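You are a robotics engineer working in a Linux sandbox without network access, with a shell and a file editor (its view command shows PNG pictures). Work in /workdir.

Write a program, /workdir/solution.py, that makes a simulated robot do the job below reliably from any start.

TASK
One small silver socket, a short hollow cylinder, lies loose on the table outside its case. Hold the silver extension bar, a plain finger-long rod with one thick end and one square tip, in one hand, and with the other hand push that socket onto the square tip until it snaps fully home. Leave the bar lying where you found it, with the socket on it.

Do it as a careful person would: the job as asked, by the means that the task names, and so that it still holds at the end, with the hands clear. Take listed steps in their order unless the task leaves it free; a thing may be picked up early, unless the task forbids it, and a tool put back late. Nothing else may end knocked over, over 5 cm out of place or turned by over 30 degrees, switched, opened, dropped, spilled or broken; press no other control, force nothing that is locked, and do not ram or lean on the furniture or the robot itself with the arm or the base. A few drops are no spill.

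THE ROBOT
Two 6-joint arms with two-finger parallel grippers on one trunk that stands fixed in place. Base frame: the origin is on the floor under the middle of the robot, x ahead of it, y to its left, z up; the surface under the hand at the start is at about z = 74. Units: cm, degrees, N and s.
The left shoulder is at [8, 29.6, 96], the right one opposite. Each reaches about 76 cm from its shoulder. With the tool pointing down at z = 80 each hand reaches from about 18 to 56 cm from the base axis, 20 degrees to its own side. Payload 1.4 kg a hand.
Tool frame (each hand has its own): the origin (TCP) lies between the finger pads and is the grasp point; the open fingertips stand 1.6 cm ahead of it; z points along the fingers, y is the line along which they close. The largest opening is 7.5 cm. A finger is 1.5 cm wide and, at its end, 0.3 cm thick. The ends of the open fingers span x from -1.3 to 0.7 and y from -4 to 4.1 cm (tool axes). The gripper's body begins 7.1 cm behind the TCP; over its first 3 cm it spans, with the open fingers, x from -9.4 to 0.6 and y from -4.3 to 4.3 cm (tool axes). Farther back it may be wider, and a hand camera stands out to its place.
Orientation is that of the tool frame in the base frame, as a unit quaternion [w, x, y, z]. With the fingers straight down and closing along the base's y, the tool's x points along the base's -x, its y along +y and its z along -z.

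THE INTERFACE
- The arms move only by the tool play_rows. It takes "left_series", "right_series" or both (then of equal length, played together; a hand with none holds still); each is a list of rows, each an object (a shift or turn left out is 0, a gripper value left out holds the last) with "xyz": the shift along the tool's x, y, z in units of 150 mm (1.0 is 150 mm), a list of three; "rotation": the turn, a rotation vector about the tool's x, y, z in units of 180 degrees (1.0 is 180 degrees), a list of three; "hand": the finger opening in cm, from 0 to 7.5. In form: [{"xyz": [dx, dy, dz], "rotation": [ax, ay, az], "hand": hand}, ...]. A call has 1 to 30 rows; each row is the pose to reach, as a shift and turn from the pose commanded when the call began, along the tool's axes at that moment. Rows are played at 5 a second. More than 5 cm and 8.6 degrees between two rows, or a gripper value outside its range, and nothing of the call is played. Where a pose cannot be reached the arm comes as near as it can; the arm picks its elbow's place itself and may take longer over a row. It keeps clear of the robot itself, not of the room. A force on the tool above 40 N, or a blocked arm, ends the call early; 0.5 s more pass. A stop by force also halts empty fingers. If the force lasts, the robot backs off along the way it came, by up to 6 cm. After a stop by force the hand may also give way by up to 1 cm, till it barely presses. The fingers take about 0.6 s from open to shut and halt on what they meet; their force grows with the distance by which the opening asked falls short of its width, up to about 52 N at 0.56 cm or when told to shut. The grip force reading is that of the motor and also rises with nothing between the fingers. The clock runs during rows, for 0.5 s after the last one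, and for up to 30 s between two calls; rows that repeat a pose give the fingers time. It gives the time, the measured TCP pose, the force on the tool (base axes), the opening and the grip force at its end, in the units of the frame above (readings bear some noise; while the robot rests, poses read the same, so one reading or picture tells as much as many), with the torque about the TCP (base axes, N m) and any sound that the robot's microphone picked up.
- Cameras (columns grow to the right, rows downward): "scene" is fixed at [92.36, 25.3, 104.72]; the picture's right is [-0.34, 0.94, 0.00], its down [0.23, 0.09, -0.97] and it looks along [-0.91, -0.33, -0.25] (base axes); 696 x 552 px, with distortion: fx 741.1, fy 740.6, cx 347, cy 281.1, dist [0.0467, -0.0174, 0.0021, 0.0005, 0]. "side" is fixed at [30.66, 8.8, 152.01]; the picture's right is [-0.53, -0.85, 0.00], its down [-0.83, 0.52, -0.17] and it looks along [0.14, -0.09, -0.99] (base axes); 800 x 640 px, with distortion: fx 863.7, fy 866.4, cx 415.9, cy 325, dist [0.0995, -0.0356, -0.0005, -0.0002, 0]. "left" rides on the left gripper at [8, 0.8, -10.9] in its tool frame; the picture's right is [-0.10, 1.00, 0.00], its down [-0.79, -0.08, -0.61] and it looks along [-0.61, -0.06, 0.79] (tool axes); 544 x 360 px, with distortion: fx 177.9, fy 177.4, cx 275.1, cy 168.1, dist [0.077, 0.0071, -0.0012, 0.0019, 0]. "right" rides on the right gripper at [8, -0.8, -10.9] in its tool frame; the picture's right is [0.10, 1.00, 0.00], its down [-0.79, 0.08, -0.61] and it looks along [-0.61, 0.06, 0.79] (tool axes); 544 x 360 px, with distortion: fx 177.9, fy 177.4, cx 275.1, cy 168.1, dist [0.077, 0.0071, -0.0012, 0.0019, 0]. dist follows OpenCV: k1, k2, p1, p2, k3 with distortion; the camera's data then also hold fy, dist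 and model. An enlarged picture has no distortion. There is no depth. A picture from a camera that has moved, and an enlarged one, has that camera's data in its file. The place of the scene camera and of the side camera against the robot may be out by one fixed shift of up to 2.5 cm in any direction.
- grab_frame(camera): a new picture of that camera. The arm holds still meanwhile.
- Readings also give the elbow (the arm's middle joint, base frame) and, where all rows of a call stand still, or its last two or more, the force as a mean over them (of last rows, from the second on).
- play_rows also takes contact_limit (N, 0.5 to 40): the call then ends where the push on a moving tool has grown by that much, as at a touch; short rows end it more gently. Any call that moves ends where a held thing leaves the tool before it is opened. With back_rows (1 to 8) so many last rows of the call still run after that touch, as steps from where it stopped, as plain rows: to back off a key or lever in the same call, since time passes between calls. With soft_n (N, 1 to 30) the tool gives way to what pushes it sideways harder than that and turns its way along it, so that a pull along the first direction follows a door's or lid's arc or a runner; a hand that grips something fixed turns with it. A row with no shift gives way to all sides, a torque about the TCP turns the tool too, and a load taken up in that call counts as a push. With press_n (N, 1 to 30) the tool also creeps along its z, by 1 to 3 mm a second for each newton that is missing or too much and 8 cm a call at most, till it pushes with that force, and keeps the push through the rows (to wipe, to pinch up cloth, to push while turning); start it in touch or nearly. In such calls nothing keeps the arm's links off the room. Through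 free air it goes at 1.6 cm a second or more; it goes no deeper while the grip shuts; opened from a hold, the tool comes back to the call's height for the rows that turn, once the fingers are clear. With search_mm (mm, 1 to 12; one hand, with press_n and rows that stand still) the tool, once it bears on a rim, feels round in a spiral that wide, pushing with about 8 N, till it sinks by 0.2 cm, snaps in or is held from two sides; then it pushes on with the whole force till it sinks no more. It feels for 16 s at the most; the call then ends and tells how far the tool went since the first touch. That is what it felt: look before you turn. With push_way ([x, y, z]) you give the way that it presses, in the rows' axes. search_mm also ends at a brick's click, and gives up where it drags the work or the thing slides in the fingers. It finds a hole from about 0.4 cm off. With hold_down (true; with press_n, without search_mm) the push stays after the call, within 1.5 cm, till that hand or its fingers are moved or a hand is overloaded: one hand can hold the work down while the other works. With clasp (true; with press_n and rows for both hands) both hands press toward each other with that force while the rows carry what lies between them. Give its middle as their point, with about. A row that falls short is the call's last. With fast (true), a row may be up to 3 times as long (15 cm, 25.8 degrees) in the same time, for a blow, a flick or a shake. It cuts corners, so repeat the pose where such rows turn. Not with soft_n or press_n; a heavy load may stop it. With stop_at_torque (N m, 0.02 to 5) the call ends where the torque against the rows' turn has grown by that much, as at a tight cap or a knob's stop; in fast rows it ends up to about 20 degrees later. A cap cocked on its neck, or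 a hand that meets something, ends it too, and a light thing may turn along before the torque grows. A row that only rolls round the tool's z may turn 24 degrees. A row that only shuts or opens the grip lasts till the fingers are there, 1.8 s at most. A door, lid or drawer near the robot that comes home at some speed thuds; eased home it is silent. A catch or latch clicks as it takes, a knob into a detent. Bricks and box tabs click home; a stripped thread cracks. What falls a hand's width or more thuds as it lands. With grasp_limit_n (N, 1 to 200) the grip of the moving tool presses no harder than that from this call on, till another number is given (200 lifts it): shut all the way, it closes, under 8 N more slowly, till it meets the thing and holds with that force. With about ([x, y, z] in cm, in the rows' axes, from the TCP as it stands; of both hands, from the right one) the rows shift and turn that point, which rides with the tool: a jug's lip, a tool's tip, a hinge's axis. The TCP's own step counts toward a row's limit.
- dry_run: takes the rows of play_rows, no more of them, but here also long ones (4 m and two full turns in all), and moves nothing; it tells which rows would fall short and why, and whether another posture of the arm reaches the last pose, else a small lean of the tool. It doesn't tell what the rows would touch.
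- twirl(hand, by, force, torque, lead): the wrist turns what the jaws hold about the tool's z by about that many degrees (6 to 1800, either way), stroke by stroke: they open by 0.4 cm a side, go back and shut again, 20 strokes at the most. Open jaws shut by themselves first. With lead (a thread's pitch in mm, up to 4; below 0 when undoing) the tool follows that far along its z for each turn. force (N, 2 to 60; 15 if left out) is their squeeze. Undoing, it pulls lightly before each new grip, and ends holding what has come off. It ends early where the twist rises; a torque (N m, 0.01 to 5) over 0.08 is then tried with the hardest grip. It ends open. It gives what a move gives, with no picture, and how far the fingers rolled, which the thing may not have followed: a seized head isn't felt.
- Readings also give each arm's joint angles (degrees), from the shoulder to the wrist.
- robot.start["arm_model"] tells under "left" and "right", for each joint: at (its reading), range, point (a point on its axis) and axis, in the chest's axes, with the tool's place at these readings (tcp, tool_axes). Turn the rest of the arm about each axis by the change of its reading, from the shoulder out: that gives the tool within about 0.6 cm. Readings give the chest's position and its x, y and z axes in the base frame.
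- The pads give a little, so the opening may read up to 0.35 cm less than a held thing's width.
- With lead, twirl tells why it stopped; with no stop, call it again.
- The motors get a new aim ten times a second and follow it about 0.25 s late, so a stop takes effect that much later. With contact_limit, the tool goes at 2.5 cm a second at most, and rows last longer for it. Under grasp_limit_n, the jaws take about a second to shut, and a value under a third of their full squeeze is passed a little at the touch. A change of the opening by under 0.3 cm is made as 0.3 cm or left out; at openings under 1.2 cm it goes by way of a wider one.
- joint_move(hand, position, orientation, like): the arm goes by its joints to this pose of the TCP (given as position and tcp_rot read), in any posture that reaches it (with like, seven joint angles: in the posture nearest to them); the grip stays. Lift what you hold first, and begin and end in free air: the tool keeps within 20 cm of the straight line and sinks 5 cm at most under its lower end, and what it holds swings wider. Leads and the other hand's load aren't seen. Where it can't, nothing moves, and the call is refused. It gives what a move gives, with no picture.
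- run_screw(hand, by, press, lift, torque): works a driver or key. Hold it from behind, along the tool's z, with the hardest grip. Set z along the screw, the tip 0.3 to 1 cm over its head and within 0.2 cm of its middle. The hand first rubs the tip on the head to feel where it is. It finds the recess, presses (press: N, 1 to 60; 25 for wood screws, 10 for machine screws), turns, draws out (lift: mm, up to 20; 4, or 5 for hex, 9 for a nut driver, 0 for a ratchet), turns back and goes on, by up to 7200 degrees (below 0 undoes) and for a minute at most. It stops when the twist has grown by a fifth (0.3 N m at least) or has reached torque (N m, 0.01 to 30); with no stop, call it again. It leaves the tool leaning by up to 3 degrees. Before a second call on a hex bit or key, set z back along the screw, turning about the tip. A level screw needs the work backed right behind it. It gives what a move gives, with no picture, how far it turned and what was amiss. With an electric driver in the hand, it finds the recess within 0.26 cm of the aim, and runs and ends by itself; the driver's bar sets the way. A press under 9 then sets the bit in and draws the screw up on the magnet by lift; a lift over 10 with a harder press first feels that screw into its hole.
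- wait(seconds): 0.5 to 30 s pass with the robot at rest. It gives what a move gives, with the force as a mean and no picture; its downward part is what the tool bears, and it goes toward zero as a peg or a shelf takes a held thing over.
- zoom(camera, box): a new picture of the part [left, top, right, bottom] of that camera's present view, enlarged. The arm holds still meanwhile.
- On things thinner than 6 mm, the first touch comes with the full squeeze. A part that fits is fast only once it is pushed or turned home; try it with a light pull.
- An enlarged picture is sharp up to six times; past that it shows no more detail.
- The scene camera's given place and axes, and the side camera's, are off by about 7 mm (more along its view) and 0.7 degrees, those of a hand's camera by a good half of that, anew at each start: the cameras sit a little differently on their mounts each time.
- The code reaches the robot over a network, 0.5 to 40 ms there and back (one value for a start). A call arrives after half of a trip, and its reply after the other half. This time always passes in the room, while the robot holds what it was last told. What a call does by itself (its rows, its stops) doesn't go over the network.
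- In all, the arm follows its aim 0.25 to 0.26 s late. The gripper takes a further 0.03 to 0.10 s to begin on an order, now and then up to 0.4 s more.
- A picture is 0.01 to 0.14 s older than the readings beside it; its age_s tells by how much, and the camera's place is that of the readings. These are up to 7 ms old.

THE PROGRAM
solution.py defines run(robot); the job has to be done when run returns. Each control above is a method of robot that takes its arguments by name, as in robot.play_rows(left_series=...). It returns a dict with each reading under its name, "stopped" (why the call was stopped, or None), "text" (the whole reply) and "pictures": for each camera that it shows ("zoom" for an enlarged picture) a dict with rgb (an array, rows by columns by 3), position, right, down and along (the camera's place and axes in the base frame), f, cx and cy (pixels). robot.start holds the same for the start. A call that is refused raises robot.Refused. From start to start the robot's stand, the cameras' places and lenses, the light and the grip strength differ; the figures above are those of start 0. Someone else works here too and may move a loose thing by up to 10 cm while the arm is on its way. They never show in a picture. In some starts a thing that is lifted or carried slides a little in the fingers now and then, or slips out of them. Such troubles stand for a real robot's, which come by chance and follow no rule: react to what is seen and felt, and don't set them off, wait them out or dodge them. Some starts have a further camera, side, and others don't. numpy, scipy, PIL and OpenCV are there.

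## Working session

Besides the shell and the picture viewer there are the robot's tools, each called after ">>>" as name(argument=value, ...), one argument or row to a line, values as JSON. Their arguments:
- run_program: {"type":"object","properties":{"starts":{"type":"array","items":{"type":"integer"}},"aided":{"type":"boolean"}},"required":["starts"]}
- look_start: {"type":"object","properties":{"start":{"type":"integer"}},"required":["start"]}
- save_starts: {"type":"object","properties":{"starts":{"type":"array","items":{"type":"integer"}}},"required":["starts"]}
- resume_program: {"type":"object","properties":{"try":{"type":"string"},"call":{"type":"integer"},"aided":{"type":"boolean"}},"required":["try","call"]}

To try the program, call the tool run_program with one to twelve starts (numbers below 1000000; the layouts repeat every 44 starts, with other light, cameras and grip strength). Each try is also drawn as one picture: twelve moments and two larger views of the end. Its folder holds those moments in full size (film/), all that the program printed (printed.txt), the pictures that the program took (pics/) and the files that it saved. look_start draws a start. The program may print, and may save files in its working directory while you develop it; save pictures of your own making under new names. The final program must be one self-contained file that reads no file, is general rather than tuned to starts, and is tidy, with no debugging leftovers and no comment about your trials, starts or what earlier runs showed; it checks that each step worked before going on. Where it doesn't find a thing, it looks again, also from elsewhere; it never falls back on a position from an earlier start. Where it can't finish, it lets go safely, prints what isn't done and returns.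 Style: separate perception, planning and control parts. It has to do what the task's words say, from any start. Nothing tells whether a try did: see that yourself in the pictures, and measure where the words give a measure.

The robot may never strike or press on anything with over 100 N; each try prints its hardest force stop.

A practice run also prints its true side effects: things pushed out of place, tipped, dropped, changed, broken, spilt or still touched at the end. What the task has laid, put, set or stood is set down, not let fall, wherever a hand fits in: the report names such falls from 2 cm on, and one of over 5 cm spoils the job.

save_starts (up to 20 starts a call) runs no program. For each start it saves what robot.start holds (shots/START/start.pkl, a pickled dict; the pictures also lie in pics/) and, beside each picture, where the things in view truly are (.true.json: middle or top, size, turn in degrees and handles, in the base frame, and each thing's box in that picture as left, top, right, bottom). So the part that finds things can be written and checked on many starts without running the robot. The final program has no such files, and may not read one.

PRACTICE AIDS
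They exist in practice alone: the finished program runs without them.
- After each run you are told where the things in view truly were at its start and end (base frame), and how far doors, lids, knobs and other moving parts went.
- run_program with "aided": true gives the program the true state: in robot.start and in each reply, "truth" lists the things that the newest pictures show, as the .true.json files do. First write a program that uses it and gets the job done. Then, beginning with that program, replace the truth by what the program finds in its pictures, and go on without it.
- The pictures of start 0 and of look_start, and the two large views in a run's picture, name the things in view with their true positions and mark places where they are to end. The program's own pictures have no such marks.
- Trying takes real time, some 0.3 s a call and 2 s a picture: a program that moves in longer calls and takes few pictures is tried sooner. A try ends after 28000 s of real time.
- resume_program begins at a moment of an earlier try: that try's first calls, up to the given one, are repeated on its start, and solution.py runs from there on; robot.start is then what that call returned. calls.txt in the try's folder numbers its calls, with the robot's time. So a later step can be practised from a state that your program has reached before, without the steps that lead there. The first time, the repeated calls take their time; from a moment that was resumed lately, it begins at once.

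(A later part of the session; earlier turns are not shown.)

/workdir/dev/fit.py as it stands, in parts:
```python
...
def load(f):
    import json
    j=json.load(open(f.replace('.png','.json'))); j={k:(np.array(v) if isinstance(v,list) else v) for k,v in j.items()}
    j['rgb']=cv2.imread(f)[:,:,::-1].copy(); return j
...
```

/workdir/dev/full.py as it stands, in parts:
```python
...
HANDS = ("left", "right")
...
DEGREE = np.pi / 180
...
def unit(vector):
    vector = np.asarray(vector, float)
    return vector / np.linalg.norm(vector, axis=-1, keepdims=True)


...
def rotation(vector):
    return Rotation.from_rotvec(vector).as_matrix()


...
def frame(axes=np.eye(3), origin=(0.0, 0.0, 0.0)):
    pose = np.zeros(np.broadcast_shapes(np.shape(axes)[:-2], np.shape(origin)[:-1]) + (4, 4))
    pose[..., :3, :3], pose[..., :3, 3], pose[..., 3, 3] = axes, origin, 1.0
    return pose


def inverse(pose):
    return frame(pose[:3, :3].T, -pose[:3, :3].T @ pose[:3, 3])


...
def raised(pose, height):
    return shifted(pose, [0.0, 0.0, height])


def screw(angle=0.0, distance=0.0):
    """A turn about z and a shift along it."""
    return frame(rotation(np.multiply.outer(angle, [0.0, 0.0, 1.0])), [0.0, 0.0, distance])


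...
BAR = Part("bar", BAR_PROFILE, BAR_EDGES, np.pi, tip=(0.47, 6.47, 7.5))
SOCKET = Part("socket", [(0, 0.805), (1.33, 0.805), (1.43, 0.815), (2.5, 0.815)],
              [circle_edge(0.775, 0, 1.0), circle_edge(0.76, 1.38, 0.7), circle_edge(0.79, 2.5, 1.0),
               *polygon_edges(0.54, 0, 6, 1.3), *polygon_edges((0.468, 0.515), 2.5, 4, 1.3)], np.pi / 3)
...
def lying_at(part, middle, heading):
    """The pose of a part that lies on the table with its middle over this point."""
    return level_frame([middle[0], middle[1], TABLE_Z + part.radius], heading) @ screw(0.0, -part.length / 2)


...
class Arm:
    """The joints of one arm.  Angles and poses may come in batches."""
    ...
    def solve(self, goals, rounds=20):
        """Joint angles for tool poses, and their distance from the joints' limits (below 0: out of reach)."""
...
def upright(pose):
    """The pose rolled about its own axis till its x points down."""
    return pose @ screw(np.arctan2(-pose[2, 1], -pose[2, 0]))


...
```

```bash
cd /workdir; for s in 17 22; do paste <(cut -c1-72 /tmp/old$s | tr -s ' ' | awk '{printf "%-64s\n",$0}') <(cut -c8-72 /tmp/new$s | tr -s ' ') | sed 's/roll//g; s/bar//g'; done
```

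```text
#5  0.40  30 d [-0. 0.57 0.01] [21.8 -0.8 -0.6]          	0.36  0 d [ 0.07 0.17 -0.66] [-7. -1. 0.7]
#5  0.39  0 d [ 0.07 0.17 -0.66] [-7. -1. 0.7]           	0.32  90 d [0.01 0.26 0.09] [-6.9 -0.8 3.1]
#5  0.31  90 d [-0.04 0.22 -0.39] [ 8.7 -7.5 6.9]        	0.27  90 d [-0.03 0.22 -0.38] [ 8.8 -7.6 7. ]
#5  0.34  60 d [-0. 0.09 -0.57] [11.8 -8.7 12.9]         	0.29  120 d [ 0.01 0.06 -0.47] [18. -9.7 11.3]
#7  0.56  165 d [-0.52 -0.56 -0.8 ] [1.8 1. 1. ]         	0.54  165 d [-0.14 -0.59 -0.84] [ 2. 3.4 -0. ]
#7  0.43  15 d [-0.5 -0.28 -1.67] [ 6.2 -0. 1. ]         	0.37  105 d [-0.12 -0.28 -1.77] [6.5 2.5 0.2]
#9  0.67  0 d [-0.4 0.08 0.06] [-0. -0. -0.3]            	0.66  0 d [-0.4 0.08 0.05] [-0. 0. -0.2]
#11  0.64  0 d [-0.2 0.19 0.06] [ 0.4 -0.1 0.7]          	 0.62  0 d [-0.2 0.19 0.07] [ 0.4 -0.1 0.7]
#13  0.68  0 d [-0.04 -0. -0.03] [ 0. -0.1 0. ]          	 0.66  0 d [-0.04 -0. -0.02] [-0. -0.1 0. ]
#15  0.69  0 d [ 0.02 -0.01 -0. ] [-0. -0. -0.2]         	 0.67  0 d [ 0.02 -0.01 0. ] [-0. -0. -0.2]
#18  0.70  0 d [-0.04 -0.21 0.14] [ 0.2 -0.2 1.5]        	 0.68  0 d [-0.04 -0.21 0.13] [ 0.2 -0.2 1.5]
#41  0.68  0 d [ 0. 0.01 -0.08] [ 0.3 0.2 -0.3]          	 0.66  0 d [ 0. 0.01 -0.06] [ 0.2 0.1 -0.4]
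#41  0.68  0 d [ 0. 0.01 -0.09] [ 0.3 0.2 -0.3]          	 0.66  0 d [ 0. 0.01 -0.08] [ 0.3 0.2 -0.3]
#44  0.12  0 d [-0.82 2.39 -0.74] [ 1.9 1.6 -5. ]        	 0.10  0 d [-0.81 2.39 -0.75] [ 1.8 1.5 -4.8]
#47  0.63  0 d [ 0. -0. -0.02] [0.1 0.1 0.4]             	 0.61  0 d [ 0. 0. -0.02] [0.1 0.2 0.4]
#47  0.68  0 d [ 0. -0. -0.02] [0.1 0.2 0.4]             	 0.61  0 d [ 0. 0. -0.04] [0.2 0.3 0.6]
#50  0.45  0 d [-0.31 -0.38 0.36] [0.5 0.5 0. ]          	 0.40  0 d [-0.33 -0.27 0.67] [0.9 0.3 0.1]
#52  0.59  0 d [ 0. -0. 0.01] [ 0.2 -0. 0.1]             	 0.57  0 d [0. 0. 0.01] [ 0. 0.2 -0. ]
#52  0.65  0 d [ 0.01 0.04 -0.34] [-3.9 2.1 -0.4]        	 0.61  0 d [ 0.01 0.04 -0.32] [-4. 2.3 -0.4]
#53  0.15  0 d [ 0.34 -0.13 -0.17] [-0.1 0.4 0.3]        	 0.44  0 d [0.12 0.02 0.08] [-0.3 -0.1 -0.5]
#5  0.40  60 d [ 0.06 -0.31 1.36] [ 2. -2.1 -0.5]        	0.50  150 d [-0.09 -0.08 1.2 ] [-4.4 1.2 -2.3]
#5  0.56  60 d [-0.09 -0.08 1.21] [-2.1 0.8 -2.4]        	0.36  150 d [ 0.06 -0.31 1.31] [ 1.4 -2.2 -0.2]
#5  0.34  150 d [ 0.01 0.07 -0.48] [-1.8 -4.4 6.9]       	0.30  150 d [ 0. 0.06 -0.46] [-1. -4.5 6.7]
#5  0.34  150 d [-0.27 -0.1 0.97] [-9.8 -3.9 16.4]       	0.30  60 d [-0.27 -0.09 0.95] [-9.7 -3.8 16.4]
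#7  0.55  165 d [ 0.73 -0.12 0.33] [ 0.7 0.9 -3.2]       	0.54  165 d [ 0.72 -0.1 0.29] [ 0.8 0.7 -3.4]
#7  0.37  30 d [ 0.67 -0.09 -0.02] [4.6 2.7 4.4]         	0.32  120 d [ 0.65 0.12 -0.51] [6. 3.4 6.8]
#9  0.71  0 d [0.19 0.13 0. ] [-0.1 -0.7 -1.5]           	0.70  0 d [0.19 0.12 0.03] [-0.1 -0.6 -1.3]
#11  0.67  0 d [ 0.05 0.1 -0.07] [ 0.2 -0. -0.1]         	 0.65  0 d [ 0.05 0.09 -0.04] [0.1 0.2 0.1]
#13  0.69  0 d [ 0.11 -0.04 -0.11] [0.1 0.3 0.5]         	 0.67  0 d [ 0.12 -0.04 -0.13] [0.1 0.2 0.3]
#15  0.69  0 d [ 0.01 -0.07 -0.04] [ 0.1 -0. -0. ]       	 0.66  0 d [ 0.01 -0.07 -0.04] [ 0.1 -0. -0.1]
#18  0.67  0 d [-0.03 -0.16 0.05] [ 0.1 -1. -1.2]        	 0.64  0 d [-0.03 -0.16 0.06] [ 0. -1. -1.2]
#40  0.74  0 d [-0. 0. -0.03] [ 0.1 -0.1 -0.5]           	 0.72  0 d [-0. 0. -0.04] [ 0.2 -0.1 -0.5]
#40  0.74  0 d [-0. 0. -0.03] [ 0.1 -0.1 -0.5]           	 0.72  0 d [-0. 0.01 -0.05] [ 0.2 -0.1 -0.6]
#43  0.22  0 d [ 0.68 -0.33 -0.06] [ 1.2 0.8 -3.3]       	 0.30  0 d [ 0.3 -0.47 1.61] [-4.9 2. -8. ]
#48  0.65  0 d [ 0. -0. -0.01] [ 0. -0.2 -0.3]           	 0.62  0 d [ 0. -0. 0.01] [-0.2 -0.2 -0.2]
#48  0.65  0 d [ 0. -0. -0.01] [ 0. -0.2 -0.5]           	 0.62  0 d [ 0.01 -0. 0.03] [-0.3 -0.3 -0.5]
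#51  0.42  0 d [-1.33 2.41 1.41] [ 1.5 -0.7 -4.2]        	 0.38  0 d [-1.04 1.76 0.96] [ 1.2 0.1 -1.4]
#54  0.60  0 d [ 0. 0. -0.01] [-0.1 0.2 0.2]             	 0.57  0 d [ 0. 0. -0.] [-0.1 0.1 0.2]
#54  0.59  0 d [ 0. 0. -0.01] [-0.1 0.3 0.3]             	 0.57  0 d [0. 0. 0.] [-0.1 0.1 0.2]
#55  0.52  0 d [-0.21 -0.62 0.06] [ 0.7 -0.8 0.4]        	 0.47  0 d [-0.13 -0.43 0. ] [ 0.5 -0.9 0. ]
#57  0.57  0 d [ 0. 0. -0.02] [ 0. -0.1 0. ]             	 0.55  0 d [ 0. 0. -0.02] [-0.1 0. -0.2]
#57  0.57  0 d [-0. 0. -0.04] [ 0. -0.1 0. ]             	 0.55  0 d [ 0. 0. -0.03] [-0.1 -0. -0.3]
#58  0.46  0 d [-0.06 0.02 -0.02] [-0.1 -0.3 -0. ]       	 0.42  0 d [-0.04 -0.05 -0.06] [-0.3 -0.3 0.2]
```

```bash
cd /workdir; cat > /tmp/r.py <<'E'
import pickle
exec(open('/workdir/dev/full.py').read())
st=pickle.load(open('/workdir/shots/11/start.pkl','rb')); arms={h:Arm(st,h) for h in HANDS}
def hp(part,lean):
    axes = rotation([0.0, lean - np.pi / 2, 0.0]); return frame(axes, [0.55, 0.0, 1.57] - (part.radius - 0.12) * axes[:, 0] - 0.55 * axes[:, 2])
for hand,part,head,lean,hs in (('left',BAR,-90,32,(0,9)),('left',BAR,-90,32,(0,5)),('right',BAR,-90,0,(0,5)),('right',SOCKET,0,32,(0,9))):
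    print(hand,part.name,head,lean,hs,' y=-20..20')
    for x in (40,46,50,54,57,60,63):
        P=np.array([upright(lying_at(part,[x,y],head*DEGREE))@inverse(hp(part,lean*DEGREE)) for y in range(-20,21,4)])
        m=np.min([arms[hand].solve(raised(P,h),30)[1] for h in hs],0)
        if lean==0: m=np.maximum(m,np.min([arms[hand].solve(raised(P@screw(np.pi),h),30)[1] for h in hs],0))
        print(x,' '.join(f'{max(v,-9):3.0f}' for v in m))
print('lookouts')
for p in ([34,26],[30,15],[36,0],[36,-10],[53,-4],[58,-10]):
    v=np.array(p)-[8,29.6]; h=np.arctan2(v[1],v[0]); out=[]
    for lean,back in ((20,9),(12,4),(30,16)):
        axes=Rotation.from_euler('ZY',[h,np.pi-lean*DEGREE]).as_matrix(); out.append(arms['left'].solve(frame(axes,[*(p-back*unit(v)),98.5])[None],30)[1][0].round())
    print(p,out)
E
python3 /tmp/r.py
```

```text
left bar -90 32 (0, 9)  y=-20..20
40  40  47  51  54  55  55  54  53  46  39  31
46  -9  26  39  43  45  46  46  44  42  37  30
50  -9  -7  11  32  36  38  38  37  35  33  29
54  -9  -9  -9  -5  12  25  28  28  26  24  21
57  -9  -9  -9  -9  -9  -5   9  15  16  14  11
60  -9  -9  -9  -9  -9  -9  -9  -9  -9   7   3
63  -9  -9  -9  -9  -9  -9  -9  -9  -9  -9  -9
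left bar -90 32 (0, 5)  y=-20..20
40  47  54  58  61  63  61  59  53  46  39  31
46  -5  36  46  50  52  53  53  49  43  37  30
50  -9  -9  26  40  43  45  45  44  42  36  30
54  -9  -9  -9  -0  29  33  35  35  34  31  28
57  -9  -9  -9  -9  -9  11  22  24  24  22  19
60  -9  -9  -9  -9  -9  -9  -9  -5  10   7   5
63  -9  -9  -9  -9  -9  -9  -9  -9  -9  -9  -9
right bar -90 0 (0, 5)  y=-20..20
40  44  41  38  33  28  20   1  -9  -9  -9  -9
46  36  33  28  23  13  -9  -9  -9  -9  -9  -9
50  28  25  19   7  -2  -8  -9  -9  -9  -9  -9
54  18  14   9   5  -2  -9  -9  -9  -9  -9  -9
57  14   9   3  -1  -9  -9  -9  -9  -9  -9  -9
60  -9  -9  -9  -9  -9  -9  -9  -9  -9  -9  -9
63  -9  -9  -9  -9  -9  -9  -9  -9  -9  -9  -9
right socket 0 32 (0, 9)  y=-20..20
40  37  41  47  53  61  60  55  48  39  25  -9
46  51  55  60  67  62  57  51  43  30  -9  -9
50  62  66  67  63  59  53  46  36  -5  -9  -9
54  68  66  63  59  54  48  38  -3  -9  -9  -9
57  64  62  59  54  49  41   5  -9  -9  -9  -9
60  59  57  53  48  38   4  -7  -9  -9  -9  -9
63  53  50  44  29  -3  -9  -9  -9  -9  -9  -9
lookouts
[34, 26] [np.float64(25.0), np.float64(22.0), np.float64(19.0)]
[30, 15] [np.float64(25.0), np.float64(22.0), np.float64(19.0)]
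[36, 0] [np.float64(31.0), np.float64(17.0), np.float64(40.0)]
[36, -10] [np.float64(27.0), np.float64(1.0), np.float64(44.0)]
[53, -4] [np.float64(12.0), np.float64(-23.0), np.float64(42.0)]
[58, -10] [np.float64(-24.0), np.float64(-55.0), np.float64(34.0)]
```

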